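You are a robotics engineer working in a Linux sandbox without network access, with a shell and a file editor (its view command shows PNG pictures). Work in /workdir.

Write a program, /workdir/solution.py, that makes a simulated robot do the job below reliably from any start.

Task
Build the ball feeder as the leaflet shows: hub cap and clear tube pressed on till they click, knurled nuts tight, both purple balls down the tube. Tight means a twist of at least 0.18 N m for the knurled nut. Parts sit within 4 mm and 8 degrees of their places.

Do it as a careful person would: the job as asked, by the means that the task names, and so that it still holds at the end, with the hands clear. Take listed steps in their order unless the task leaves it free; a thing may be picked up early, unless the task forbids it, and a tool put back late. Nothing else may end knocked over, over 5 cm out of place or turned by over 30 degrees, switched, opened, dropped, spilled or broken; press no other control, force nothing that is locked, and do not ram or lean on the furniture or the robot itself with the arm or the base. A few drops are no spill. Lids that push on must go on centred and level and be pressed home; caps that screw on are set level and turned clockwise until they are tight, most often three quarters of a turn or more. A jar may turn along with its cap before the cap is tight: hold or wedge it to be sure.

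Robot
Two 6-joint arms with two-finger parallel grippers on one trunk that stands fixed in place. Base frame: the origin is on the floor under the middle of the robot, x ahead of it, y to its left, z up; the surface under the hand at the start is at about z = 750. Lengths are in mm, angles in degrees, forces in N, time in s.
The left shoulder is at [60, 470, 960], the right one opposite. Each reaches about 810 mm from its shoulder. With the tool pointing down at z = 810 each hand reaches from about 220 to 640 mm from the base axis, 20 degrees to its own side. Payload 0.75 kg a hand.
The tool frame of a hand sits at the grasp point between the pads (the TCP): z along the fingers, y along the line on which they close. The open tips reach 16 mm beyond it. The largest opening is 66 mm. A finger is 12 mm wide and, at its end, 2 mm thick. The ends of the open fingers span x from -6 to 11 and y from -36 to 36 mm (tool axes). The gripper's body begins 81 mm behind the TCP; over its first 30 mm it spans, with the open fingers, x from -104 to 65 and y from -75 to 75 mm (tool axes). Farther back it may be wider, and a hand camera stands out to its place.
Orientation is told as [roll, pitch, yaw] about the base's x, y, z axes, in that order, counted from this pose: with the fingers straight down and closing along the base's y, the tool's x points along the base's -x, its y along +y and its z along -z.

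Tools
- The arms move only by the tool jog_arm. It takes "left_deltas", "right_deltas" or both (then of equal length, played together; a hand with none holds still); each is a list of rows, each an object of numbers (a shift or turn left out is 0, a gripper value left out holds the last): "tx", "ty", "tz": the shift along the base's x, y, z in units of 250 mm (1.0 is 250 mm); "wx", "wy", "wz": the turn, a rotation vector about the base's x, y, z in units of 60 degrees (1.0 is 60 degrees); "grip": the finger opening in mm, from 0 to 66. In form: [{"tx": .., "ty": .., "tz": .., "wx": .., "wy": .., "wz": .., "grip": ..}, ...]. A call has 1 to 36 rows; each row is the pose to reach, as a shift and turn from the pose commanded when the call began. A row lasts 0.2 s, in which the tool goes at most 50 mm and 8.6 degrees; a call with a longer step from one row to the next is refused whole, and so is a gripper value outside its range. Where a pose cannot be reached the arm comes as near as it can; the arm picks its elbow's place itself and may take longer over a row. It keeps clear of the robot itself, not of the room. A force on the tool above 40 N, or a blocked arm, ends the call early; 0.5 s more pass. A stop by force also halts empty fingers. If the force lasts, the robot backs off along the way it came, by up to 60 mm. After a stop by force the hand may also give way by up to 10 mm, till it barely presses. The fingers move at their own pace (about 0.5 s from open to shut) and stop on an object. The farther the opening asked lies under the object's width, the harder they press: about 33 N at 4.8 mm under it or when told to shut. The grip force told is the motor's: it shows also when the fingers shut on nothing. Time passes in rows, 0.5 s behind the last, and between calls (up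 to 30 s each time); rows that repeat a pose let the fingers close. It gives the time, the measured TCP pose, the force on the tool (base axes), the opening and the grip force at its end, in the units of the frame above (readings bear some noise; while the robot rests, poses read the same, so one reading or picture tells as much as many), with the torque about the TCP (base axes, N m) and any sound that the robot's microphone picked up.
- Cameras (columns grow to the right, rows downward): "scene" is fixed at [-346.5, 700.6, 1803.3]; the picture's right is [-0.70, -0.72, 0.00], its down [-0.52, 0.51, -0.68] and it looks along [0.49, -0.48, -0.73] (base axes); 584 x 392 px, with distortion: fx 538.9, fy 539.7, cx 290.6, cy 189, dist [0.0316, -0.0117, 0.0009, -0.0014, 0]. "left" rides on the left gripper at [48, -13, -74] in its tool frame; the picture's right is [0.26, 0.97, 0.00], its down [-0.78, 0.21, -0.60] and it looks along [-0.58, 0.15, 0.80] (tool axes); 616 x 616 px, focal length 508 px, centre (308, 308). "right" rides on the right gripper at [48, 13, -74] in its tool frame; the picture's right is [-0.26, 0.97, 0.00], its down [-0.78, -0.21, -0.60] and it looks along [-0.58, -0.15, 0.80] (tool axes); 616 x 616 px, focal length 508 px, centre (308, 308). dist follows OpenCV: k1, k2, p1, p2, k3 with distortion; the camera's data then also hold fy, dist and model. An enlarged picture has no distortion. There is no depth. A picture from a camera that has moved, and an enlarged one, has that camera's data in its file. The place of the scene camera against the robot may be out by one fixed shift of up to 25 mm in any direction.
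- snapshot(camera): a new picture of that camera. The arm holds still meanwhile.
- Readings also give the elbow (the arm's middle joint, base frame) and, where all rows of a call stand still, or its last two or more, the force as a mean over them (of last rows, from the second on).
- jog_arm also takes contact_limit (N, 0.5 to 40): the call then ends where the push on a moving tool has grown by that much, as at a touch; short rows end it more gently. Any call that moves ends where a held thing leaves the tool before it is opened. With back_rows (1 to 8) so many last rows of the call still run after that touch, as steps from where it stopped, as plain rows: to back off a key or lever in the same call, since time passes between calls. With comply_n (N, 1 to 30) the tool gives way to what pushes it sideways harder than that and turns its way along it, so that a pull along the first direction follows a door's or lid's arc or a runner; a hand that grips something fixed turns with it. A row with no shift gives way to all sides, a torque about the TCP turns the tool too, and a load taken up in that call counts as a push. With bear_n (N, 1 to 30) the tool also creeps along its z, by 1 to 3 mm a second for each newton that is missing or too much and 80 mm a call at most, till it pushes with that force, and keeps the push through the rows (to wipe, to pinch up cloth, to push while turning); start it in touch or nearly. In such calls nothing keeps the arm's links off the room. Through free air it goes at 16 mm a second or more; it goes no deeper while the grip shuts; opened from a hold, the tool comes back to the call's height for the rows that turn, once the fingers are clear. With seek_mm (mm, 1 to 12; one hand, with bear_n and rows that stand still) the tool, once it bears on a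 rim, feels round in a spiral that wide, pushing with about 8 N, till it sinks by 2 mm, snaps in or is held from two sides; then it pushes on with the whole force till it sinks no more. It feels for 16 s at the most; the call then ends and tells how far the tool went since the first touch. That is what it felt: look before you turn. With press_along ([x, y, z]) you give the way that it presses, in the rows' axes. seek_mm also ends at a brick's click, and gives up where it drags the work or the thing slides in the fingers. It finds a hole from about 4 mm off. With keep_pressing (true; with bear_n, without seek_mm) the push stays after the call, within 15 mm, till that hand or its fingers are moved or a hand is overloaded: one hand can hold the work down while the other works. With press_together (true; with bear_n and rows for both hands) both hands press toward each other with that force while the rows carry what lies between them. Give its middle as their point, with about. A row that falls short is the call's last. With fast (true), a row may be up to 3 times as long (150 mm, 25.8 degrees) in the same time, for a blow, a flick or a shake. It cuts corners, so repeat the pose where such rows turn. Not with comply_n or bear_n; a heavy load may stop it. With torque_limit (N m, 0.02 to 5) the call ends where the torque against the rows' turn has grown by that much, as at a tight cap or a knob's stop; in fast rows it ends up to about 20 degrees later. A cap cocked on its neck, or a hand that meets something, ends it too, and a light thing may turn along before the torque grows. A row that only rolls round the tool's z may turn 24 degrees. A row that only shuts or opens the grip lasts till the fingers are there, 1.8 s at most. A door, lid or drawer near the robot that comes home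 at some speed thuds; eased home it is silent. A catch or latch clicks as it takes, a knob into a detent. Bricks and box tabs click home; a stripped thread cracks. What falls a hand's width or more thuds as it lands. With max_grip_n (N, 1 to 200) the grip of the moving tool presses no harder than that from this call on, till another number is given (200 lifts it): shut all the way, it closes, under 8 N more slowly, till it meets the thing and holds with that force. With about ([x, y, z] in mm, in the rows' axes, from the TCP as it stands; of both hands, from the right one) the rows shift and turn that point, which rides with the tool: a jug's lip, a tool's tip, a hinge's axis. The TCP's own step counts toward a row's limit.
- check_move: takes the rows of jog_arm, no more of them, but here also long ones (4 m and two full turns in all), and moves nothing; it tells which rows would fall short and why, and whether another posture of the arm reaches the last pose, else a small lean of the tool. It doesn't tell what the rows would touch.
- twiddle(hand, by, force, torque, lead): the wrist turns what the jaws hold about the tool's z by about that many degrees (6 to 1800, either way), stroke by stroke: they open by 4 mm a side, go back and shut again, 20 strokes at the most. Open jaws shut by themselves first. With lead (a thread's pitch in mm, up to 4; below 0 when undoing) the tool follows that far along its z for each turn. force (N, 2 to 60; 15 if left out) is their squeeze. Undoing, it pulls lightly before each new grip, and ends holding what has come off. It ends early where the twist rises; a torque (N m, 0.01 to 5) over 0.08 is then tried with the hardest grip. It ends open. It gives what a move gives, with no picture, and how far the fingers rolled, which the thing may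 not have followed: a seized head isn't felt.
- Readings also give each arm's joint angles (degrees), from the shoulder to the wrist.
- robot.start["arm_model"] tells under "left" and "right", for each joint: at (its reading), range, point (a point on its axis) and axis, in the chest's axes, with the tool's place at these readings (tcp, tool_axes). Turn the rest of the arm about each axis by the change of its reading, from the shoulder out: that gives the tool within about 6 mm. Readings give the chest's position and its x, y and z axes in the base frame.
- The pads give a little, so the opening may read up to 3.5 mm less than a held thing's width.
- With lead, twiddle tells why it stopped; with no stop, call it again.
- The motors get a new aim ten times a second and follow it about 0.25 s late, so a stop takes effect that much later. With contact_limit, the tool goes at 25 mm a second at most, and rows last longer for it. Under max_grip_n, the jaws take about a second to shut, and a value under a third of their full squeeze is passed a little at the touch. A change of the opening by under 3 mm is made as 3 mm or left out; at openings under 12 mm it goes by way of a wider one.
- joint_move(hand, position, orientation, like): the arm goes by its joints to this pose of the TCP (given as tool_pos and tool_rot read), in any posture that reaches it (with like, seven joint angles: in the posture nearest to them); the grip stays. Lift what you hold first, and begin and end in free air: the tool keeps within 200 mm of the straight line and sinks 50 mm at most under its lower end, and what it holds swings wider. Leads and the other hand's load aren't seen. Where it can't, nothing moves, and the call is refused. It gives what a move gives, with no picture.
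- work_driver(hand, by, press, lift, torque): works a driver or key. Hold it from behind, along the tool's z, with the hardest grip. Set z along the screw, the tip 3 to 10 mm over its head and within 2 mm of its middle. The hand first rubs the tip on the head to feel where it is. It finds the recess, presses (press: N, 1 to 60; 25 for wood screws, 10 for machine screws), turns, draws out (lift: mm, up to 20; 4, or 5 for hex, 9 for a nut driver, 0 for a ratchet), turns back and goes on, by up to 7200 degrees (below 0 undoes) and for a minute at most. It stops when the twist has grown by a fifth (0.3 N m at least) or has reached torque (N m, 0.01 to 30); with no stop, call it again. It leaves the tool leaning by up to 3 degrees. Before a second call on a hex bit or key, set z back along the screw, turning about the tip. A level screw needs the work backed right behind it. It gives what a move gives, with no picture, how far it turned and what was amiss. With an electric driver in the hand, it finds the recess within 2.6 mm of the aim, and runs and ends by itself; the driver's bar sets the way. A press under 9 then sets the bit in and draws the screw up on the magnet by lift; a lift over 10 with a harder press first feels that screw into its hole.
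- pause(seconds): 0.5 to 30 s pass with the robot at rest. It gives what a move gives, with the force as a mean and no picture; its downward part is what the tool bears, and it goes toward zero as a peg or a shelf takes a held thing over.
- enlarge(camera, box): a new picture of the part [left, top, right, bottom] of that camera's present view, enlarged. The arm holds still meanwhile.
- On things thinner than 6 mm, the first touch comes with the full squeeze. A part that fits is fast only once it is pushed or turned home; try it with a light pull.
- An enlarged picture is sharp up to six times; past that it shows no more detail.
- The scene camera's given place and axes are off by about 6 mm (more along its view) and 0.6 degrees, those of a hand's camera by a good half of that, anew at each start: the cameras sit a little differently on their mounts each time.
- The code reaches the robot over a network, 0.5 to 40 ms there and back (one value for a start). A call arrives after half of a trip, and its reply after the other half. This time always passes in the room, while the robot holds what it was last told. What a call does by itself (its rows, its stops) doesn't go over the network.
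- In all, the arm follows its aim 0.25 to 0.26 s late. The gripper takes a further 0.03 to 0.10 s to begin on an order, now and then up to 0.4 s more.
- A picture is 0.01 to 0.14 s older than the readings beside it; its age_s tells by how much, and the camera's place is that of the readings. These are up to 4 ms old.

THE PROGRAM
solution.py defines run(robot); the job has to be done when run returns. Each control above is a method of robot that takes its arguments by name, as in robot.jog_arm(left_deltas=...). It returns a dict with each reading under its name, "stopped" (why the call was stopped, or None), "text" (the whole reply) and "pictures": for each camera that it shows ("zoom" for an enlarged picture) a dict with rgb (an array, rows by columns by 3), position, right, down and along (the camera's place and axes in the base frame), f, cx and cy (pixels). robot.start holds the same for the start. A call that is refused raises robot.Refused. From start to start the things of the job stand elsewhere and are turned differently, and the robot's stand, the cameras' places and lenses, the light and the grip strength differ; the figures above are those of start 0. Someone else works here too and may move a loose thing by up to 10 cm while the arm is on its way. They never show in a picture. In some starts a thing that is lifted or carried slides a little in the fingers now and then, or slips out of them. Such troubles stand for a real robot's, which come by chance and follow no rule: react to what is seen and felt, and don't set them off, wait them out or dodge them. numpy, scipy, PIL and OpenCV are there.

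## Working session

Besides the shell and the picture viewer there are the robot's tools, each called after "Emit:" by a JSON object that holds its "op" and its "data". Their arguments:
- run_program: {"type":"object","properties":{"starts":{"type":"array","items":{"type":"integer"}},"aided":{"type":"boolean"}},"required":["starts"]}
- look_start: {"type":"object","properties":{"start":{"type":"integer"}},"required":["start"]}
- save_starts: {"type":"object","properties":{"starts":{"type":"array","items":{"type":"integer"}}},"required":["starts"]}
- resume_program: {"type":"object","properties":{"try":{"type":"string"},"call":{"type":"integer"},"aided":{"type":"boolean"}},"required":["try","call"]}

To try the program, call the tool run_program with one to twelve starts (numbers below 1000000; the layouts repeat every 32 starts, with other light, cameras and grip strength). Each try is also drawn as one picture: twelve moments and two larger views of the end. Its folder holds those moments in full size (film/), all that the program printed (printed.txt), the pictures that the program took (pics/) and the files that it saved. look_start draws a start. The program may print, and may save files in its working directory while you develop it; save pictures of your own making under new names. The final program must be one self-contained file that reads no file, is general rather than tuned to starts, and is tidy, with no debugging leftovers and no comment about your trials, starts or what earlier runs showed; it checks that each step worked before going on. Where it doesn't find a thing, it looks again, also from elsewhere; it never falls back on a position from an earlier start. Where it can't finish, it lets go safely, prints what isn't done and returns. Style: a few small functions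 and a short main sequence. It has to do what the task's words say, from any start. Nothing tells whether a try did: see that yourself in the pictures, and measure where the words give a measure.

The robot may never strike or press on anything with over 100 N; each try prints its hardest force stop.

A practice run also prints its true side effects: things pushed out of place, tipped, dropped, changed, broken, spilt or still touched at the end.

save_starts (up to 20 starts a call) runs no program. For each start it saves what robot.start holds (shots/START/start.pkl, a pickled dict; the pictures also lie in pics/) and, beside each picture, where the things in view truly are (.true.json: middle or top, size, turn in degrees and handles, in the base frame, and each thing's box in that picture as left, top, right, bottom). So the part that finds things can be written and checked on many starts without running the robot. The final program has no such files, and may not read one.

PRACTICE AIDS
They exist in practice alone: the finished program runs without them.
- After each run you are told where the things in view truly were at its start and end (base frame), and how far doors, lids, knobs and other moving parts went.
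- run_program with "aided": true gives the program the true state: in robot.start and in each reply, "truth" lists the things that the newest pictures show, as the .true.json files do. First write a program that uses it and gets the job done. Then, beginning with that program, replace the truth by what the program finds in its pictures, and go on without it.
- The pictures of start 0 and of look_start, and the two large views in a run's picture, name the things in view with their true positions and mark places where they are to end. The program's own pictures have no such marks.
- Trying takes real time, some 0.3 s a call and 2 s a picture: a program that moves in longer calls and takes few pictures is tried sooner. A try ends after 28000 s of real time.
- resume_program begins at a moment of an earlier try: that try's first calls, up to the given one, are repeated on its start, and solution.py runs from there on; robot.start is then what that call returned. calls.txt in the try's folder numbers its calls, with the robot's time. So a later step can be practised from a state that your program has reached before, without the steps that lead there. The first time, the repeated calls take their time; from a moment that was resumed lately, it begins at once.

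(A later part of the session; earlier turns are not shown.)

```bash
tail -n +22 /tmp/bash_jobs.1000/3cafed24a5dd/stdout; cat /tmp/bash_jobs.1000/3cafed24a5dd/stderr; cd /workdir; grep "shelf\|nut" tmp/o1.txt tmp/o2.txt | cut -c12-150
```

```text
print(s,' | '.join(out))
wheel
  0: 4.5s 0.83 [-0.1 0.4 -0.1] 0/0 -2.6; 4: 4.3s 0.62 [-0.4 -0.2 1.2] 3/7 107.2; 15: 6.5s 0.79 [-0.2 0.2 0.6] 0/0 177.3 | [0.12] | good 9
servo
   | good 12
chute
   | good 12
shelf
  4: 1.6s 0.91 [-1.1 0.2 2.3] 1/0 180.3 | good 11
bridge
  4: 0.7s 0.74 [-0.1 -0.2 3.2] 0/0 179.8; 7: 1.2s 0.68 [-0.1 -0.3 2.4] 1/3 -0.4 | good 10
cap
   | good 12
nut
  10: 2.3s 0.79 [ 0.2 -0.1 0.8] 0/0 0.17 [162.8 29.6 -3.5] 0/0; 12: 1.5s 0.82 [-0.1 -1.4 -6.5] 0/0 0.75 [ 0.2 0.2 -0.4] 0/0 | good 10
ball
  2: 0.8s 0.96 [0.1 0.1 0.2] 0/0 0.92 [-59.1 327.5 0.5] 0/0; 10: 0.9s 0.87 [-0.3 -0.3 2.4] 0/0 0.84 [ 0. -0. 0.4] 0/0; 14: 0.7s 0.95 [ 0. -0.1 0.4] 0/0 0.76 [-0.1 0.3 4. ] 0/0; 15: 0.8s 0.89 [-0.4 -0.6 2.4] 0/0 | good 8
tube
  1: 2.7s 0.72 [-0.1 -0.1 -3.6] 90/90 | [0.26] | good 11
  shelf  2.4s  0.94 [-0.1  0.1  0.7] lean 0/0 dyaw 179.9 | []
  nut    3.3s  0.85 [0.1 0.2 0.5] lean 0/0 0.83 [ 0.1  0.4 -0.1] lean 0/0 | [0.08]
  shelf  2.5s  0.91 [-0.8  0.   1.7] lean 0/0 dyaw 180.3 | []
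  nut    4.3s  0.88 [ 0.1 -0.1 -0.4] lean 0/0 0.85 [-0.   0.4  0.4] lean 5/0 | [0.13, 0.1, 0.09]
  shelf  3.3s  0.93 [-0.5 -0.1  1.2] lean 0/0 dyaw 180.0 | [0.16]
  nut    2.5s  0.92 [0.  0.1 1.7] lean 0/0 0.90 [ 0.2  0.3 -0.2] lean 0/0 | []
  shelf  1.6s  0.91 [-1.1  0.2  2.3] lean 1/0 dyaw 180.3 | []
  nut    2.8s  0.86 [ 0.1  0.1 -0.1] lean 0/0 0.79 [ 0.5  0.4 -0.8] lean 0/0 | []
  shelf  3.4s  0.89 [-0.7 -0.   1.4] lean 1/0 dyaw 180.2 | [0.05]
  nut    3.0s  0.83 [ 0.6  0.3 -0.6] lean 0/0 0.68 [0.1 0.5 0.1] lean 0/0 | []
  shelf  3.1s  0.92 [0.1 0.1 0.1] lean 1/0 dyaw 179.9 | [0.16]
  nut    2.5s  0.85 [ 0.  -0.4 -0.2] lean 0/0 0.84 [ 0.3  0.  -0.3] lean 0/0 | []
  shelf  2.0s  0.93 [-0.1  0.   0.2] lean 0/0 dyaw 180.0 | [0.35]
  nut    2.5s  0.85 [ 0.1  0.1 -0.3] lean 0/0 0.78 [ 0.2  0.  -0.6] lean 0/0 | []
  shelf  3.1s  0.87 [-0.6  0.3  1.4] lean 1/0 dyaw 179.9 | [0.15]
  nut    2.3s  0.79 [ 0.2 -0.1  0.8] lean 0/0 0.17 [162.8  29.6  -3.5] lean 0/0 | []
  shelf  2.6s  0.93 [-0.  -0.   0.4] lean 0/0 dyaw 179.9 | [0.22]
  nut    2.3s  0.83 [ 0.1  0.  -0.4] lean 0/0 0.76 [ 0.3  0.3 -0.4] lean 0/0 | []
  shelf  2.0s  0.95 [-0.1  0.1  0.4] lean 0/0 dyaw 180.0 | [0.14]
  nut    1.5s  0.82 [-0.1 -1.4 -6.5] lean 0/0 0.75 [ 0.2  0.2 -0.4] lean 0/0 | []
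  shelf  2.0s  0.94 [0.1 0.1 0.1] lean 0/0 dyaw 180.0 | []
  nut    2.7s  0.89 [ 0.1 -0.2 -0.3] lean 0/0 0.86 [ 0.2 -0.1 -1.3] lean 0/0 | [0.08]
  shelf  2.6s  0.88 [-0.4  0.1  1.1] lean 1/0 dyaw 180.2 | [0.18]
  nut    4.0s  0.79 [ 0.3  0.4 -0.7] lean 0/0 0.75 [ 0.2 -0.   0.1] lean 0/0 | [0.1]
```

```bash
cd /workdir; wc -l src/*.py; ls runs | tail -20
```

```text
  178 src/a_geometry.py
  135 src/b_models.py
  241 src/c_view.py
  224 src/cc_find.py
  253 src/d_arm.py
  258 src/e_bench.py
  133 src/f_plan.py
  210 src/g_handle.py
  120 src/h_mount.py
  132 src/i_nut.py
  101 src/j_main.py
 1985 total
020_start3
020_start4
020_start5
020_start6
020_start7
020_start8
021_start0
021_start4
021_start5
021_start6
021_start7
021_start8
022_start6
023_start0
023_start11
023_start12
023_start14
023_start2
023_start6
023_start7
```

```bash
cd /workdir; cat src/a_geometry.py src/b_models.py
```

```text
"""Builds the ball feeder as its leaflet shows.

Lengths are in mm, angles in degrees. Poses are 4x4 matrices in the bench frame: its origin is
on the mat under the middle of the feeder's base, and its axes run along the mat's grid.
The hand cameras calibrate each arm on that grid and find the parts by colour and outline.
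"""
from copy import copy
from itertools import product

import cv2
import numpy as np
from numpy.linalg import inv, norm
from scipy import ndimage
from scipy.optimize import least_squares
from scipy.spatial import ConvexHull
from scipy.spatial.transform import Rotation

cv2.setNumThreads(1)


class Trouble(Exception):
    """A step did not work out."""


class Resisted(Trouble):
    """A turn met its torque limit."""


# ---------------------------------------------------------------- poses and solids

def pose(shift=(0, 0, 0), turn=(0, 0, 0)):
    T = np.eye(4)
    T[:3, :3] = Rotation.from_rotvec(turn, degrees=True).as_matrix()
    T[:3, 3] = shift
    return T


def spin(angle):
    return pose(turn=(0, 0, angle))


def above(T, height):
    return pose((0, 0, height)) @ T


def moved(T, step):
    """T shifted by step[:3] and turned about its own origin by step[3:]."""
    U = pose(T[:3, 3] + step[:3], step[3:])
    U[:3, :3] = U[:3, :3] @ T[:3, :3]
    return U


def offset(A, B):
    """The step that moves B onto A."""
    turn = Rotation.from_matrix(A[..., :3, :3] @ np.swapaxes(B[..., :3, :3], -1, -2))
    return np.concatenate([A[..., :3, 3] - B[..., :3, 3], turn.as_rotvec(degrees=True)], -1)


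def carry(T, points):
    return np.asarray(points) @ T[:3, :3].T + T[:3, 3]


def unit(v):
    return v / norm(v, axis=-1, keepdims=True)


def dot(a, b):
    return (a * b).sum(-1)


def lean(T):
    """The angle between the z axis of T and the vertical."""
    return np.degrees(np.arccos(np.clip(T[..., 2, 2], -1, 1)))


class Solid:
    """A convex solid. Each row of edges is a point, its tangent and the two faces' normals."""

    def __init__(self, corners, pitch=1.5):
        corners = np.array(corners, float)
        hull = ConvexHull(corners)
        faces, edges = hull.equations, []
        for i, (triangle, neighbours) in enumerate(zip(hull.simplices, hull.neighbors)):
            for k, j in enumerate(neighbours):
                if j > i and faces[i, :3] @ faces[j, :3] < .9999:
                    a, b = corners[np.delete(triangle, k)]
                    n = int(norm(b - a) / pitch) + 1
                    frame = np.r_[unit(b - a), faces[i, :3], faces[j, :3]]
                    edges += [np.r_[a + (b - a) * (m + .5) / n, frame] for m in range(n)]
        self.corners, self.edges = corners[hull.vertices], np.array(edges)
        self.faces = np.unique(faces.round(5), axis=0)
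        self.triangles = corners[hull.simplices]
        self.low, self.high = corners.min(0), corners.max(0)


def box(x0, x1, y0, y1, z0, z1, bevel=0, pitch=1.5):
    low, high = np.array([x0, y0, z0]), np.array([x1, y1, z1])
    return Solid([np.where(side, high, low) - (2 * side - 1) * bevel * (1 - axis)
                  for side in map(np.array, np.ndindex(2, 2, 2)) for axis in np.eye(3)], pitch)


def lathe(profile, x=0, y=0, sides=24):
    angles = np.arange(sides) * 2 * np.pi / sides
    return Solid([(x + r * np.cos(a), y + r * np.sin(a), z) for r, z in profile for a in angles])


def hole(radius, z, x=0, y=0):
    """The edge points of a round hole in an upward face."""
    a = np.linspace(0, 2 * np.pi, max(16, int(radius * 4)), endpoint=False)
    c, s, o = np.cos(a), np.sin(a), 0 * a
    return np.c_[x + radius * c, y + radius * s, z + o, -s, c, o, o, o, o + 1, o, o, o + 1]


class Shape:
    """A few solids and holes in the frame of one thing."""

    def __init__(self, solids, holes=()):
        self.solids = solids
        self.edges = np.vstack([s.edges for s in solids] + list(holes))
        self.is_hole = np.arange(len(self.edges)) >= sum(len(s.edges) for s in solids)
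        self.corners = np.vstack([s.corners for s in solids])
        self.low, self.high = self.corners.min(0), self.corners.max(0)
        self.middle, self.radius = (self.low + self.high) / 2, norm(self.high - self.low) / 2

    def hides(self, eye, points, swell=-.15):
        """Which of the points lie behind the shape as seen from the eye."""
        hidden = np.zeros(len(points), bool)
        for solid in self.solids:
            normals, levels = solid.faces[:, :3], solid.faces[:, 3] - swell
            a, b = normals @ eye + levels, points @ normals.T + levels
            near = np.flatnonzero(~(b[:, a > 0] > 0).any(1))
            b = b[near]
            t = a / np.where(a == b, 1e-9, a - b)
            enter = np.where(a > 0, t, 0).max(1)
            leave = np.where((a <= 0) & (b > 0), t, 1).min(1)
            hidden[near[enter < leave]] = True
        return hidden

    def outline(self, eye):
        """The edges that the eye sees: points, tangents, the silhouette's normals, and hole flags."""
        points, tangents, first, second = np.split(self.edges, 4, axis=1)
        sight = eye - points
        a, b = dot(sight, first) > 0, dot(sight, second) > 0
        crease = a & b & ((dot(first, second) < .5) | self.is_hole)
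        keep = np.flatnonzero((a != b) | crease)
        keep = keep[~self.hides(eye, points[keep])]
        out = unit(np.cross(sight[keep], tangents[keep]))
        out *= (np.sign(dot(out, (first + second)[keep])) * (a != b)[keep])[:, None]
        return points[keep], tangents[keep], out, self.is_hole[keep]

    def distance(self, points, reach=30.):
        """How near the nearest point comes to the shape; reach if none comes that near."""
        points = points[((points > self.low - reach) & (points < self.high + reach)).all(1)]
        for solid in self.solids:
            near = points[((points > solid.low - reach) & (points < solid.high + reach)).all(1)]
            if len(near):
                reach = min(reach, (near @ solid.faces[:, :3].T + solid.faces[:, 3]).max(1).min())
        return reach

    def facets(self, count):
        """Random points of the surface, counted from the middle, and their normals."""
        triangles, random = np.vstack([s.triangles for s in self.solids]), np.random.default_rng(0)
        normals = np.cross(triangles[:, 1] - triangles[:, 0], triangles[:, 2] - triangles[:, 0])
        areas = np.cumsum(norm(normals, axis=1))
        drawn = np.searchsorted(areas, (np.arange(count) + .5) / count * areas[-1])
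        points = (random.dirichlet((1, 1, 1), count)[..., None] * triangles[drawn]).sum(1)
        return np.array([points - self.middle, unit(normals[drawn])])

    def skin(self, pitch):
        """Points spread over the whole surface."""
        points = []
        for a, b, c in np.vstack([s.triangles for s in self.solids]):
            n = int(max(norm(b - a), norm(c - a), norm(c - b)) / pitch * 1.5) + 1
            i, j = np.tril_indices(n + 1)
            points.append(a + np.outer(i - j, b - a) / n + np.outer(j, c - a) / n)
        points = np.vstack([self.corners] + points)
        return points[np.unique(np.floor(points / pitch), axis=0, return_index=True)[1]]


# ---------------------------------------------------------------- the kit and the gripper

POSTS = [(32, 62), (32, -62)]
MAT = np.array([(-175, -340), (75, 340)])
TABLE_LEVEL = -7
GRID = 20

SLAB = Shape([box(-62, 62, -80, 80, 0, 18, .5)])
BASE = Shape(
    [*SLAB.solids, box(-14, 14, 30.6, 41.7, 18, 43.5, .3), box(-14, 14, -19, -10.6, 18, 43.5, .3),
     box(-14, -10.7, -10.6, 30.6, 18, 25.5), box(10.7, 14, -10.6, 30.6, 18, 25.5),
     box(-58.5, 14.6, -54, -51.4, 18, 21), box(-58.5, 14.6, -22.8, -20.2, 18, 21),
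     box(-58.5, -55.9, -54, -20.2, 18, 21), box(12, 14.6, -54, -20.2, 18, 21)]
    + [lathe([(8, 18), (8, 51)], *post) for post in POSTS]
    + [lathe([(3, 51), (3, 97.8), (1.8, 99)], *post, 16) for post in POSTS])
SERVO = Shape([box(-20, 20, -10, 10, 0, 36, 1), box(-27, 27, -9, 9, 26, 28.5, .2),
               lathe([(9, 36), (9, 39)], 10), box(5.5, 14.5, -4.5, 4.5, 39, 55, .4),
               lathe([(2.5, 55), (2.5, 74.8), (1.3, 76)], 10, 0, 16),
               box(-17, -11, -4, 4, 36, 37.4)])
CHUTE = Shape([Solid([(x, y, z) for x in xs for y, z in ((-33, 0), (33, 0), (-33, a), (33, b))])
               for xs, a, b in (((-13.5, -10.7), 16, 28), ((10.7, 13.5), 16, 28),
                                ((-10.7, 10.7), 5, 18.7))])
SHELF = Shape([box(-72, 72, -20, 20, 0, 5, .3)], [hole(3.6, 5, x) for x in (-62, 62)])
WHEEL = Shape([lathe([(46, 0), (46, 18)], sides=64), lathe([(9.5, 18), (9.5, 29.2), (8.7, 30)])],
              [hole(3, 30)] + [hole(10.5, 18, *c) for c in ((32, 0), (0, 32), (-32, 0), (0, -32))])
CAP = Shape([lathe([(9, 0), (9, 12), (7, 14)])])
BRIDGE = Shape([box(-72, 72, -17, 17, 20.5, 27.5, .3),
                lathe([(16.5, 27.5), (16.5, 34.3), (15.8, 35)], sides=32)]
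               + [lathe([(8, 0), (8, 20.5)], x) for x in (-62, 62)],
               [hole(13.5, 35), hole(3.55, 27.5, -62), hole(3.55, 27.5, 62)])
NUT = Shape([lathe([(13, 5), (13, 13.2), (12.2, 14)], sides=32), lathe([(5.4, 0), (5.4, 5)])],
            [hole(3.3, 14)])
TUBE = Shape([lathe([(13, 0), (13, 52)], sides=32)])
BALL = Shape([lathe([(9.5 * np.sin(a), 9.5 - 9.5 * np.cos(a)) for a in np.linspace(.1, 3.04, 11)])])
# What is fixed to the work board (the ball tray, the shelf's two rests) and the leaflet behind it.
FITTINGS = Shape([box(-130, -94, 208, 297, 0, 8, pitch=99)]
                 + [box(10, 60, y - 4, y + 4, 0, 8, pitch=99) for y in (-255, -185)]
                 + [Solid([(x, y, z) for y in (-245, 185)
                           for x, z in ((82, -7), (278, 262), (330, -7))], 99)])
# The table beyond the work board, where other people's things stand.
BACK_OF_TABLE = Shape([box(x, 700, y, y + width, TABLE_LEVEL, 115, pitch=999)
                       for x, y, width in ((120, -245, 1200), (220, -440, 195), (100, -900, 460))])

FINGERS_DOWN = np.diag([-1., 1, -1, 1])
PAD = np.array([3.3, 0, 12])
FINGER_TIP = [(-1.65, 0, 16.1), (8.33, 0, 16.1), (-1.65, 1.9, 16.1), (8.33, 1.9, 16.1),
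              (-17.2, 4.25, -28), (19, 4.25, -28), (-20, 21.3, -28), (17.1, 21.3, -28)]
FINGER_ROOT = FINGER_TIP[4:] + [(x, y, z) for x in (-28, 28) for y in (6, 28) for z in (-46, -74)]


def finger(side, corners):
    return Solid(np.array(corners) * (1, side, 1), 1.)


FINGERS = {side: Shape([finger(side, FINGER_TIP), finger(side, FINGER_ROOT)]) for side in (-1, 1)}
FINGER_SKIN = {side: shape.skin(3) for side, shape in FINGERS.items()}
PALM = Shape([box(*size, pitch=99) for size in (
    (-22, 30, -75, 75, -101, -74), (30, 66, -25, 25, -96, -71), (-112, -20, -25, 25, -140, -96),
    (-40, 40, -40, 40, -240, -101))])
PALM_SKIN = PALM.skin(9)
HAND_POINTS = np.vstack([PALM.corners] + [(FINGERS[1].skin(18) + (0, 33, 0)) * (1, k, 1) for k in (-1, 1)])


def hand_skin(gap):
    """Points on the gripper's fingers, in the tool frame."""
    return np.vstack([FINGER_SKIN[side] + (0, side * gap / 2, 0) for side in (-1, 1)])


def finger_tips(gap):
    """Points on the edges of the fingers' front parts."""
    return np.vstack([FINGERS[side].solids[0].edges[::2, :3] + (0, side * gap / 2, 0) for side in (-1, 1)])


def hand_pose(yaw, tilt=0):
    """Fingers down, the camera looking toward yaw; a tilt points the fingers that way too."""
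    return spin(yaw) @ pose(turn=(0, -tilt, 0)) @ FINGERS_DOWN


def spins(step):
    return np.array([spin(angle) for angle in range(0, 360, step)])


def roll(angle):
    return pose(turn=(angle, 0, 0))


class Kind:
    """One sort of part: its looks, the turns that leave it alike, its ways to lie and to be gripped.

    A grip is a point for the pads, turns of the part's y axis that give closing lines, a width and
    a cost; shallow grips cost more. It lies rolled about its x axis, and can be stood rolled so.
    """

    def __init__(self, name, shape, colour, symmetry, grips, rolls=(0,), marks=(), stands=()):
        self.name, self.shape, self.colour, self.symmetry = name, shape, colour, symmetry
        self.skin, self.round, self.marks = shape.skin(4), len(symmetry) > 4, marks
        self.postures, self.stands = [roll(a) for a in rolls], [roll(a) for a in (0, *stands)]
        self.chances = [1] + [.93] * (len(rolls) - 1)
        grips = [(pose(point) @ line @ hand_pose(0, tilt) @ pose(-PAD), width, cost)
                 for point, lines, width, cost in grips for line in lines for tilt in range(-180, 180, 5)]
        grips = [(T, width, cost) for T, width, cost in grips
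                 if shape.distance(carry(T, finger_tips(width + 3)), 1) > -.3]
        self.grips, self.widths, self.grip_costs = map(np.array, zip(*grips))


ROUND, ALONG_Y, BOTH_Y, BOTH_X = spins(10), spins(360), spins(180), spin(90) @ spins(180)
END_FOR_END = pose((0, 0, 52)) @ roll(180)
MAKESHIFT = 10  # the cost of a grip that only serves to turn a fallen part over
KINDS = {kind.name: kind for kind in [
    Kind("wheel", WHEEL, "yellow", spins(90),
         [((0, 0, 24), ROUND[:9], 19, 0), ((0, 0, 25.5), ROUND[:9], 19, 1)]),
    Kind("servo", SERVO, "black", spins(360),
         [((0, 0, 29), BOTH_Y, 20, 0), ((8, 0, 29), BOTH_Y, 20, 0), ((10, 0, 48), spins(90), 9, 1)],
         (0, 90, -90), [("white", (-14, 0, 37.4)), ("brass", (10, 0, 50))]),
    Kind("chute", CHUTE, "red", spins(360),
         [((0, y, 13), BOTH_X, 27, -y / 20) for y in (0, -12)]
         + [((0, y, 11 + y / 11), roll(95) @ BOTH_Y, 22 + y / 5.5, MAKESHIFT) for y in (-18, 0, 18)],
         stands=(-90,)),
    Kind("shelf", SHELF, "pale", spins(180),
         [((x, 0, z), ALONG_Y, 40, abs(x) / 80 + .9 * (z + .5))
          for x in (-54, -20, 0, 20, 54) for z in (-.5, 2.5, 5.5, 7.3)]),
    Kind("bridge", BRIDGE, "blue", spins(180),
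         [((x, 0, z), ALONG_Y, 34, abs(x) / 80 + .6 * (z - 20))
          for x in (-54, -25, 0, 25, 54) for z in (20, 25.5)]
         + [((0, 0, z), BOTH_X[:1], 33, MAKESHIFT) for z in (33, 34.5)]
         + [((x, 0, 9), BOTH_X[:1], 16, MAKESHIFT + 1) for x in (-62, 62)], stands=(90,)),
    Kind("cap", CAP, "red", ROUND,
         [((0, 0, 8), ALONG_Y, 18, 0), ((2, 0, 9), ALONG_Y, 18, 2), ((0, 0, 6), ALONG_Y, 18, MAKESHIFT)],
         (0, 40, 90, 180), stands=(90,)),
    Kind("nut", NUT, "brass", ROUND,
         [((0, 0, z), ALONG_Y, 26, .7 * abs(z - 7)) for z in (6, 7.5, 10, 13)], (0, 90, 180), stands=(90,)),
    Kind("ball", BALL, "purple", ROUND, [((0, 0, 7.5), ALONG_Y, 19, 0), ((0, 0, 9.5), ALONG_Y, 19, 2)]),
    Kind("tube", TUBE, "haze", np.r_[ROUND, END_FOR_END @ ROUND],
         [((0, 0, z), ALONG_Y, 26, 0) for z in (30, 40)], (90, 0), stands=(90,))]}
```

```bash
cd /workdir; cat src/c_view.py src/cc_find.py
```

```text
# ---------------------------------------------------------------- pictures

MAT_COLOUR = np.array([-.45, 0, -.15])
# Bounds on log(red / green), log(blue / green) and log(brightness / the mat's brightness).
COLOURS = {
    "wood": [(.04, .33, -.6, -.14, -.2, 9)],
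    "red": [(.6, 9, -.5, .3, -9, 9)],
    "white": [(-.15, .12, -.14, .15, .4, 9)],
    "pale": [(-.15, .12, -.14, .15, 0, 9)],
    "yellow": [(-.05, .3, -9, -.7, -.7, 9)],
    "blue": [(-9, -.2, .25, 9, -9, 9)],
    "brass": [(-.35, .36, -9, -.6, -9, 9)],
    "purple": [(.12, 9, .35, 9, -9, 9)],
    "lilac": [(.02, 9, .15, 9, -9, 9)],
    "grey": [(-.25, .4, -.55, .3, -9, .25)],
    "haze": [(-.27, .3, -.5, .15, -.4, 9)],
    "black": [(-.25, .25, -.13, .3, -9, -.1), (-9, .1, .2, 9, -9, 9), (-.3, .36, -9, -.45, -9, 9),
              (-.33, .25, -.3, .3, -9, -.7)],
}


def blur(image, sigma):
    return cv2.GaussianBlur(image.astype(np.float32), (0, 0), sigma)


def sample(image, uv, border=cv2.BORDER_REPLICATE):
    flat = uv.astype(np.float32).reshape(-1, uv.shape[-2], 2)
    values = cv2.remap(image, flat, None, cv2.INTER_LINEAR, borderMode=border)
    return values.reshape(uv.shape[:-1] + image.shape[2:])


class View:
    """One picture of a hand camera, the camera's pose T, and the shapes that ride in front of it."""

    def __init__(self, picture, mat_tone=None):
        self.rgb, self.f = np.asarray(picture["rgb"]), picture["f"]
        self.centre = np.array([picture["cx"], picture["cy"]]) - .5
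        self.size = np.array(self.rgb.shape[1::-1])
        self.given = pose(picture["position"])
        axes = np.array([picture["right"], picture["down"], picture["along"]]).T
        self.given[:3, :3] = Rotation.from_matrix(axes).as_matrix()
        self.T, self.fingers = np.eye(4), []
        r, g, b = cv2.split(blur(self.rgb, 2) + 3)
        self.mat = (g > 1.2 * r) & (g > 1.02 * b) & (b > .85 * r) & (g > 18)
        self.tones = blur(np.sqrt(self.rgb + 8.), .7)
        self.mat_tone, self.masks = mat_tone, {}
        if mat_tone is None or self.mat.mean() > .1:
            greens = self.rgb[self.mat] if self.mat.any() else self.rgb[0]
            self.mat_tone = np.log(np.median(greens, axis=0) + 4)

    @property
    def eye(self):
        return self.T[:3, 3]

    def project(self, points):
        c = (points - self.eye) @ self.T[:3, :3]
        return c[..., :2] / np.maximum(c[..., 2:], 1) * self.f + self.centre

    def rays(self, uv):
        return np.c_[(uv - self.centre) / self.f, np.ones(len(uv))]

    def ground(self, uv, level=0):
        d = self.rays(uv) @ self.T[:3, :3].T
        return self.eye + d * (level - self.eye[2]) / np.minimum(d[:, 2:], -.01)

    def shows(self, points, others=(), margin=-.15):
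        """Which points are in the picture and not behind a finger or one of the other shapes."""
        uv = self.project(points)
        seen = ((uv > 4) & (uv < self.size - 5)).all(1)
        for shape, T in [(s, self.T @ T) for s, T in self.fingers] + list(others):
            back = inv(T)
            swell = max(margin, .8) if shape in FINGERS.values() else margin
            seen[seen] = ~shape.hides(carry(back, self.eye), carry(back, points[seen]), swell)
        return seen

    def unhidden(self, *others):
        """For every third pixel, whether it looks past the fingers and the other shapes."""
        uv = np.stack(np.meshgrid(*[np.arange(1., n, 3) for n in self.size]), -1)
        return self.shows(carry(self.T, 999 * self.rays(uv.reshape(-1, 2))), others).reshape(uv.shape[:2])

    def mask(self, colour):
        """How well each pixel has the colour, from 0 to 255."""
        if colour not in self.masks:
            shift = (MAT_COLOUR - self.mat_tone).astype(np.float32)
            r, g, b = cv2.split(np.log(blur(self.rgb, 1) + 4) + shift)
            features = r - g, b - g, np.maximum(np.maximum(r, g), b)
            depth = np.max([np.min([np.minimum(x - low, high - x) for x, low, high in
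                                    zip(features, bounds[::2], bounds[1::2])], 0)
                            for bounds in COLOURS[colour]], 0)
            self.masks[colour] = (np.clip(.5 + depth / .1, 0, 1) * 255).astype(np.uint8)
        return self.masks[colour]

    def contrast(self, shape, T, colour, shifts, others=(), band=2.):
        """For each shift of the shape, the sum round its silhouette of colour inside less outside."""
        points, uv, normals, silhouette, _ = self.outline(shape, T, others)
        stride = len(points) // 250 + 1
        points, uv, normals = (x[silhouette][::stride] for x in (points, uv, normals))
        mm = normals * self.f / norm(points - self.eye, axis=1)[:, None]
        back = inv(T) @ self.T
        outer = ~shape.hides(back[:3, 3], carry(back, 999 * self.rays(uv + mm)))
        if not outer.any():
            return np.zeros(len(shifts)), 0
        uv = self.project(points[outer] + shifts[:, None])
        inside, outside = (sample(self.mask(colour), uv + k * band * mm[outer]) / 255 for k in (-1, 1))
        return (inside - outside).sum(1) * stride, outer.sum() * stride

    def outline(self, shape, T, others=()):
        """Visible edge points, their pixels and normals, and which are silhouette, or that or a hole."""
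        points, tangents, out, holes = shape.outline(carry(inv(T), self.eye))
        points, tangents, out = carry(T, points), tangents @ T[:3, :3].T, out @ T[:3, :3].T
        seen = self.shows(points, others)
        points, tangents, out = points[seen], tangents[seen], out[seen]
        uv = self.project(points)
        normals = unit(self.project(points + .1 * tangents) - uv + 1e-9)[:, ::-1] * (-1, 1)
        normals[dot(self.project(points + out) - uv, normals) < 0] *= -1
        return points, uv, normals, out.any(1), out.any(1) | holes[seen]

    def find_edges(self, uv, normals, width):
        """How far along each normal the best edge lies within the width, and how strong it is."""
        steps = np.arange(-width - 1, width + 1.1, .5)
        across = uv[:, None] + steps[:, None] * normals[:, None]
        along = normals[:, None, ::-1] * (1.5, -1.5)
        profile = sum(sample(self.tones, across + k * along) for k in (-1, 0, 1)) / 3
        slope, steps = norm(profile[:, 2:] - profile[:, :-2], axis=2), steps[2:-2]
        left, mid, right = slope[:, :-2], slope[:, 1:-1], slope[:, 2:]
        peaks = mid * (mid >= right) * (mid > left)
        best = np.arange(len(uv)), np.argmax(peaks * np.exp(-(steps / width) ** 2), 1)
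        bend = np.minimum(left[best] - 2 * mid[best] + right[best], -1e-6)
        return steps[best[1]] + np.clip(.25 * (left[best] - right[best]) / bend, -.5, .5), peaks[best]

    def grid_lines(self):
        """Points on the mat's lines, their normals, and the number of the piece of line each is on."""
        zoom = min(self.f / 500, 2) ** .7
        s = 1.1 * zoom
        x = np.arange(-int(4 * s), int(4 * s) + 1, dtype=np.float32)
        g0 = np.exp(-x * x / 2 / s ** 2)
        g0 /= g0.sum()
        g1, g2 = x * g0 / s ** 2, (x * x / s ** 2 - 1) * g0 / s ** 2
        g2 -= g0 * g2.sum()
        light = np.log(self.rgb.mean(2, dtype=np.float32) + 12)
        gx, gy, xx, yy, xy = (cv2.sepFilter2D(light, -1, a, b) for a, b in
                              ((g1, g0), (g0, g1), (g2, g0), (g0, g2), (g1, g1)))
        ridge = np.maximum(np.hypot((xx - yy) / 2, xy) - (xx + yy) / 2, 1e-6)
        a, b = blur((yy - xx) * ridge, 2.5 * zoom), blur(-2 * xy * ridge, 2.5 * zoom)
        angle = np.arctan2(b, a) / 2
        shift = (gx * np.cos(angle) + gy * np.sin(angle)) / ridge
        on = (cv2.erode(self.mat.astype(np.uint8), np.ones((5, 5))) > 0) & (ridge * s * s > .02)
        on &= (np.abs(shift) < .6) & (np.hypot(a, b) > .6 * blur(ridge ** 2, 2.5 * zoom))
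        on[:3] = on[-3:] = on[:, :3] = on[:, -3:] = False
        pieces = cv2.connectedComponents(on.astype(np.uint8))[1][on]
        normals = np.c_[np.cos(angle[on]), np.sin(angle[on])]
        uv = np.argwhere(on)[:, ::-1] + normals * shift[on][:, None]
        long = np.bincount(pieces)[pieces] >= 6
        return uv[long], normals[long], pieces[long]


def line_axes(view, T, uv, normals):
    """For each line point, the axis that stays constant along it, and whether it runs with the grid."""
    planes = unit(np.cross(view.rays(uv), np.c_[normals[:, ::-1] * (-1, 1), 0 * uv[:, 0]]))
    slant = np.abs(planes @ T[:3, :3].T)[:, :2]
    return slant.argmax(1), slant.min(1) < .07


def rough_camera(view, lines):
    """The camera's pose from the grid alone, up to whole grid steps, starting some degrees off."""
    uv, normals, pieces = lines
    rays, T = view.rays(uv), view.T.copy()
    numbers, counts = np.unique(pieces, return_counts=True)
    planes = np.array([np.linalg.svd(rays[pieces == n], full_matrices=False)[2][2] for n in numbers])
    for scale in (.15, .1, .07, .05, .03, .02, .01, .01, .005):
        turned = planes @ T[:3, :3].T
        axes = np.eye(3)[np.abs(turned[:, :2]).argmin(1)]
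        error, J = dot(turned, axes), np.cross(turned, axes)
        JW = J.T * np.minimum(counts, 40) ** 2 / (1 + (error / scale) ** 2) ** 2
        T = moved(T, np.r_[0, 0, 0, -np.degrees(np.linalg.solve(JW @ J + np.eye(3), JW @ error))])
    axis, straight = line_axes(view, T, uv, normals)
    d = rays @ T[:3, :3].T
    slope = -d[np.arange(len(d)), axis] / d[:, 2]
    weight = straight * (d[:, 2] / norm(d, axis=1)) ** 2
    heights = T[2, 3] + np.arange(-60, 60, .5)
    waves = np.array([np.exp(2j * np.pi / GRID * np.outer(heights, slope[axis == k])) @ weight[axis == k]
                      for k in (0, 1)])
    best = np.abs(waves).sum(0).argmax()
    phase = -np.angle(waves[:, best]) * GRID / 2 / np.pi
    T[:3, 3] = np.r_[phase + np.round((T[:2, 3] - phase) / GRID) * GRID, heights[best]]
    return T


def fix_camera(view, lines, guess, doubt):
    """The camera's pose on the grid near the guess, with its information matrix; None if unclear."""
    uv, normals, _ = lines
    axis, straight = line_axes(view, guess, uv, normals)
    rays, axis, T = view.rays(uv[straight]), axis[straight], guess
    if len(rays) < 150:
        return None
    each, prior = np.arange(len(rays)), np.diag(np.repeat(doubt, 3) ** -2.)
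    for scale in (4, 3, 2, 1.5, 1, .7, .5, .4):
        d = rays @ T[:3, :3].T
        reach = T[2, 3] / np.maximum(-d[:, 2], .05)
        error = (T[axis, 3] + reach * d[each, axis] + GRID / 2) % GRID - GRID / 2
        slope = np.eye(3)[axis]
        slope[:, 2] = d[each, axis] / np.maximum(-d[:, 2], .05)
        pixel = reach * norm(slope, axis=1) / view.f
        miss = error / np.maximum(1, 1.5 * pixel)
        J = np.c_[slope, np.radians(np.cross(d * reach[:, None], slope))]
        JW = J.T * np.minimum(pixel, .3 / pixel) / (1 + (miss / scale) ** 2) ** 2
        T = moved(T, -np.linalg.solve(JW @ J + prior, JW @ error + prior @ offset(T, guess)))
    return (T, JW @ J) if np.mean(np.abs(miss) < .7) > .65 else None


def fit(views, shape, guess, doubt, widths=(3, 2, 1.5, 1, .7), others=(), pivot=None, riders=()):
    """Fits the shape's edges to the views. Gives the pose, and the share of its outline that was met.

    The doubts say how far it may have shifted and turned about the pivot; the widths (mm) how far
    edges are sought. Riders are further shapes, posed in its frame.
    """
    first = frame = pose(carry(guess, shape.middle) if pivot is None else pivot)
    T, prior, met = guess, np.diag(np.array(doubt, float) ** -2), np.zeros(1)
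    for width in widths:
        H, b, met = prior.copy(), -prior @ offset(frame, first), [np.zeros(1)]
        group = [(shape, T)] + [(rider, T @ U) for rider, U in riders]
        for view, k in product(views, range(len(group))):
            points, uv, normals, _, bold = view.outline(*group[k], [*others, *group[:k], *group[k + 1:]])
            if len(points) < 5:
                continue
            depth = (points - view.eye) @ view.T[:3, 2]
            pixel = np.median(depth) / view.f
            span = np.clip(round(width / pixel), 2, 24)
            error, strength = view.find_edges(uv, normals, span)
            slope = np.c_[normals, -dot(normals, uv - view.centre) / view.f] @ view.T[:3, :3].T
            slope *= view.f / depth[:, None]
            J = np.c_[slope, np.radians(np.cross(points - frame[:3, 3], slope))]
            weight = np.clip(strength / .35, 0, 1) ** 2 / (1 + (3 * error / span) ** 2) ** 2
            JW = J.T * weight * np.where(bold, 1, .5) / (1 + (.25 / pixel) ** 2)
            H, b = H + JW @ J, b + JW @ error
            met.append(((np.abs(error) < max(1, .35 / pixel)) & (strength > .15))[bold])
        frame = moved(frame, np.linalg.solve(H, b))
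        T = frame @ inv(first) @ guess
    return T, np.concatenate(met).mean()



# ---------------------------------------------------------------- finding the parts

WORK_AREA = np.array([(-188, -440), (105, 500)])
FOUND, SUSPECT, CLEAR = .45, .22, .65  # scores of a fit


def floor_under(points):
    """The height of the mat or the table under each point."""
    on_mat = ((points[..., :2] > MAT[0]) & (points[..., :2] < MAT[1])).all(-1)
    return np.where(on_mat, 0, TABLE_LEVEL)


def resting(shape, turn, spot):
    """The pose of the shape, turned so, with its middle over the spot and lying on the bench."""
    T = pose(np.r_[spot[:2], 0]) @ turn @ pose(-shape.middle)
    return above(T, floor_under(np.asarray(spot)) - carry(T, shape.corners)[:, 2].min())


def patch(reach, step, heights=(0,)):
    """Shifts that cover a square."""
    steps = np.arange(-reach, reach + .01, step)
    return np.array([(x, y, z) for x in steps for y in steps for z in heights])


def best_views(views, shape, T, others, count):
    """The views that show most of the shape, and show it largest."""
    points = carry(T, shape.corners[::len(shape.corners) // 24 + 1])
    worth = [view.shows(points, others).mean() ** 3 / norm(points[0] - view.eye) for view in views]
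    return [views[i] for i in np.argsort(worth)[::-1][:count] if worth[i] >= .05 * max(worth)]


def climb(views, kind, T, others, steps=(3, 2.5, 2, 1.5)):
    """Shifts and turns the pose so that its silhouette parts the kind's colour from the rest."""
    turning = not kind.round or 10 < lean(T) < 170
    for step in steps:
        middle, options = carry(T, kind.shape.middle), []
        shifts = patch(2 * step, step * 2 / 3, np.arange(-2, 3) * step * .8)
        for angle in np.array([0, -1, 1] if turning else [0]) * 60 * step / kind.shape.radius:
            U = pose(middle) @ spin(angle) @ pose(-middle) @ T
            worth = agreement(views, kind, U, others, shifts, step) - .003 * np.abs(shifts[:, 2])
            options.append((worth.max(), pose(shifts[worth.argmax()]) @ U))
        T = max(options, key=lambda option: option[0])[1]
    return T


def agreement(views, kind, T, others, shifts=np.zeros((1, 3)), band=2.):
    """Up to 1 for each shift: how well the silhouette has the colour inside and none outside."""
    sums = [view.contrast(kind.shape, T, kind.colour, shifts, others, band) for view in views]
    return sum(total for total, _ in sums) / (sum(count for _, count in sums) + kind.shape.radius)


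def polish(views, kind, T, others, doubt, widths=(3, 2, 1.5, 1, .7), pivot=None):
    """Fits the edges; the score is high when colours and edges all agree with the pose."""
    T, met = fit(views, kind.shape, T, doubt, widths, others, pivot)
    return np.sqrt(met * max(agreement(views, kind, T, others)[0], 0)), T


def refine(views, kind, T, others, doubt):
    """Polishes a pose that is nearly right, or else some millimetres off."""
    results = [polish(views, kind, T, others, doubt)]
    if results[0][0] < CLEAR:
        results.append(polish(views, kind, climb(views, kind, T, others), others, doubt))
    return max(results, key=lambda result: result[0])


def colour_votes(view, colour):
    mask = cv2.morphologyEx(view.mask(colour), cv2.MORPH_OPEN, np.ones((3, 3)))
    return (mask[1::3, 1::3] / np.float32(127.5) - 1) * view.unhidden()


class Search:
    """Looks for one kind of part in some views, among other things that are known."""
    HEIGHTS = (0,)

    def __init__(self, views, kind, others):
        self.views, self.kind, self.others = views, kind, others
        self.votes = {view: self.vote(view) for view in views}
        inward = kind.shape.middle - kind.skin
        self.points = (kind.skin + unit(inward + 1e-6))[::len(kind.skin) // 120 + 1]

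    def vote(self, view):
        """For every third pixel 1 if it has the colour, -1 if not, 0 if it shows something known."""
        votes = colour_votes(view, self.kind.colour)
        uv = np.argwhere(votes > 0)[:, ::-1] * 3. + 1
        level = 0 if self.kind.colour in ("haze", "black", "brass") else 12
        ground = view.ground(uv, level)
        votes[votes > 0] *= view.shows(ground, self.others, 2) & (ground[:, 0] > WORK_AREA[0, 0] - level)
        return votes

    def support(self, views, points):
        """From -1 to 1: how much the views agree that these groups of points have the colour."""
        votes = np.array([sample(self.votes[view], (view.project(points) - 1) / 3, cv2.BORDER_CONSTANT)
                          for view in views])
        return votes.sum((0, -1)) / (np.abs(votes).sum((0, -1)) + .3 * points.shape[-2])

    def spots(self):
        """The middles of the patches on the bench that have the colour and a fitting size."""
        size = np.sort(self.kind.shape.high - self.kind.shape.low)
        x, y = np.meshgrid(*[np.arange(low, high, 4.) for low, high in WORK_AREA.T])
        points = np.stack([x, y, 0 * x], -1)
        points[..., 2] = floor_under(points) + .6 * size[0]
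        agreed = blur(self.support(self.views, points.reshape(-1, 1, 3)).reshape(x.shape), 1) > .15
        count, labels = cv2.connectedComponents(agreed.astype(np.uint8))
        patches = sorted((points[labels == k] for k in range(1, count)), key=len, reverse=True)
        return [p.mean(0) for p in patches if .15 < 16 * len(p) / size[1] / size[2] < 3][:8]

    def lay(self, turn, spot):
        return resting(self.kind.shape, turn, spot)

    def guesses(self, views, posture, spot):
        """The likeliest few poses in this posture near the spot."""
        kind, upright = self.kind, abs(posture[2, 2]) > .99
        shifts = patch(9 + kind.shape.radius // 8 * 3, 3, self.HEIGHTS)
        poses = [self.lay(spin(yaw) @ posture, spot)
                 for yaw in range(0, 360 // len(kind.symmetry) if upright else 360, 10)]
        worth = np.array([self.support(views, carry(T, self.points) + shifts[:, None]) for T in poses])
        best = worth.max(1)
        peaks = [i for i in np.argsort(-best) if best[i] >= max(best[i - 1], best[(i + 1) % len(best)])]
        return [climb(views, kind, pose(shifts[worth[i].argmax()]) @ poses[i], self.others)
                for i in (range(len(poses)) if len(poses) < 10 else peaks[:3]) if best[i] > best.max() - .25]

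    def examine(self, spot):
        """The best score and pose of such a part near the spot."""
        kind, results = self.kind, [(0, None)]
        views = best_views(self.views, kind.shape, self.lay(np.eye(4), spot), self.others, 4)
        for posture, chance in zip(kind.postures, kind.chances):
            for T in self.guesses(views, posture, spot):
                flat, tilted = (polish(views, kind, T, self.others, (5, 5, 4, a, a, 8)) for a in (.3, 6))
                score, T = tilted if tilted[0] > flat[0] + .05 else flat
                results.append((score * chance * self.likelihood(views, T), T))
        return max(results, key=lambda result: result[0])

    def likelihood(self, views, T):
        """Near 1 if the pose rests on something, runs into nothing, and has its marks in place."""
        points = carry(T, self.kind.skin)
        body = (points + carry(T, self.kind.shape.middle)) / 2
        if body[:, 0].mean() < WORK_AREA[0, 0] or any(
                other.distance(carry(inv(U), body), 1) < -2 for other, U in self.others):
            return 0
        floors = floor_under(points)
        gaps = [shape.distance(carry(inv(U), points), 20) for shape, U in self.others]
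        amiss = max(floors.min() - points[:, 2].min(), min((points[:, 2] - floors).min(), *gaps), 1.5) - 1.5
        seen = [sample(view.mask(colour), view.project(carry(T, [point])))[0] / 255
                for view in views for colour, point in self.kind.marks if view.shows(carry(T, [point]))[0]]
        return (.7 + .45 * np.mean(seen) if seen else 1) / (1 + (amiss / 6) ** 2)

    def finds(self):
        """Scores and poses of all that looks like such a part, the best first."""
        results = [self.examine(spot) for spot in self.spots()]
        return sorted((result for result in results if result[0] > 0), key=lambda result: -result[0])


class TumbleSearch(Search):
    """Looks near a point for a part that lies in any posture and at any height, as after a fall."""
    HEIGHTS = (-10, -5, 0, 5)
    FLIPS = [pose(turn=180 * axis) for axis in np.eye(4)[:, :3]]

    def __init__(self, views, kind, others, point):
        super().__init__(views, kind, others)
        self.point, self.facets = point, kind.shape.facets(400)

    def vote(self, view):
        """Leaves out only those known things that have much the same colour."""
        votes, in_sight = colour_votes(view, self.kind.colour), view.unhidden()
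        for thing in self.others:
            pixels = in_sight & ~view.unhidden(thing)
            if (votes[pixels] > 0).sum() > .4 * pixels.sum():
                votes[pixels] = np.minimum(votes[pixels], 0)
        return votes

    def spots(self):
        """The middles of the clouds in space that have the colour and lie open to the sky."""
        x, y, z = np.mgrid[-110:111:4, -110:111:4, -4:130:4]
        points = np.stack([x + self.point[0], y + self.point[1], z], -1)
        agreed = np.array([self.support(self.views, layer.reshape(-1, 1, 3)) > .6 for layer in points])
        agreed = agreed.reshape(x.shape) & (z > floor_under(points)) & (points[..., 0] < 90)
        for shape, T in self.others:
            local = carry(inv(T), points[agreed])
            agreed[agreed] = ~shape.hides(carry(inv(T), self.point + (0, 0, 9999)), local, 2)
        labels, count = ndimage.label(agreed)
        clouds = [points[labels == k] for k in range(1, count + 1)]
        volume = np.prod(self.kind.shape.high - self.kind.shape.low)
        clouds = [cloud for cloud in clouds if .03 < 64 * len(cloud) / volume < 12]
        return [cloud.mean(0) for cloud in sorted(clouds, key=len, reverse=True)[:4]]

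    def lay(self, turn, spot):
        return pose(spot) @ turn @ pose(-self.kind.shape.middle)

    def cover(self, turns, places):
        """For each pose, how much of the colour its silhouettes cover, less what they cover besides."""
        points, normals = self.facets[:, None] @ turns.inv().as_matrix()
        total = 0
        for view in self.views:
            uv = view.project(points + places[:, None])
            facing = np.abs(dot(normals, unit(places - view.eye)[:, None]))
            total += dot(sample(self.votes[view], (uv - 1) / 3, cv2.BORDER_CONSTANT), facing)
        return total

    def tumbled(self, spot):
        """The best of many random poses, each worked step by step into the colour, and its flips."""
        shape, random = self.kind.shape, np.random.default_rng(0)
        turns, places = Rotation.random(150, random), np.tile(spot, (150, 1))
        best = np.full(150, -np.inf)
        for step in np.geomspace(.4, .015, 200):
            turned = Rotation.from_rotvec(random.normal(0, step, places.shape)) * turns
            shifted = places + random.normal(0, step * shape.radius / 2, places.shape)
            worth = self.cover(turned, shifted)
            better = worth >= best
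            turns[better], places[better], best[better] = turned[better], shifted[better], worth[better]
            keep = np.argsort(-best)[:int(15 + 350 * step)]
            turns, places, best = turns[keep], places[keep], best[keep]
        centre = self.facets[0].mean(0)
        return [pose(places[k], turns[k].as_rotvec(degrees=True)) @ pose(centre) @ flip
                @ pose(-centre - shape.middle) for k in (0, 5, 12) for flip in self.FLIPS]

    def examine(self, spot):
        results = [super().examine(spot)]
        for T in self.tumbled(spot) if results[0][0] < CLEAR else ():
            for _ in range(2):
                score, T = polish(self.views, self.kind, T, self.others, (4, 4, 4, 12, 12, 12))
            results.append((score * (.95 - lean(T) / 2000) * self.likelihood(self.views, T), T))
        return max(results, key=lambda result: result[0])
```

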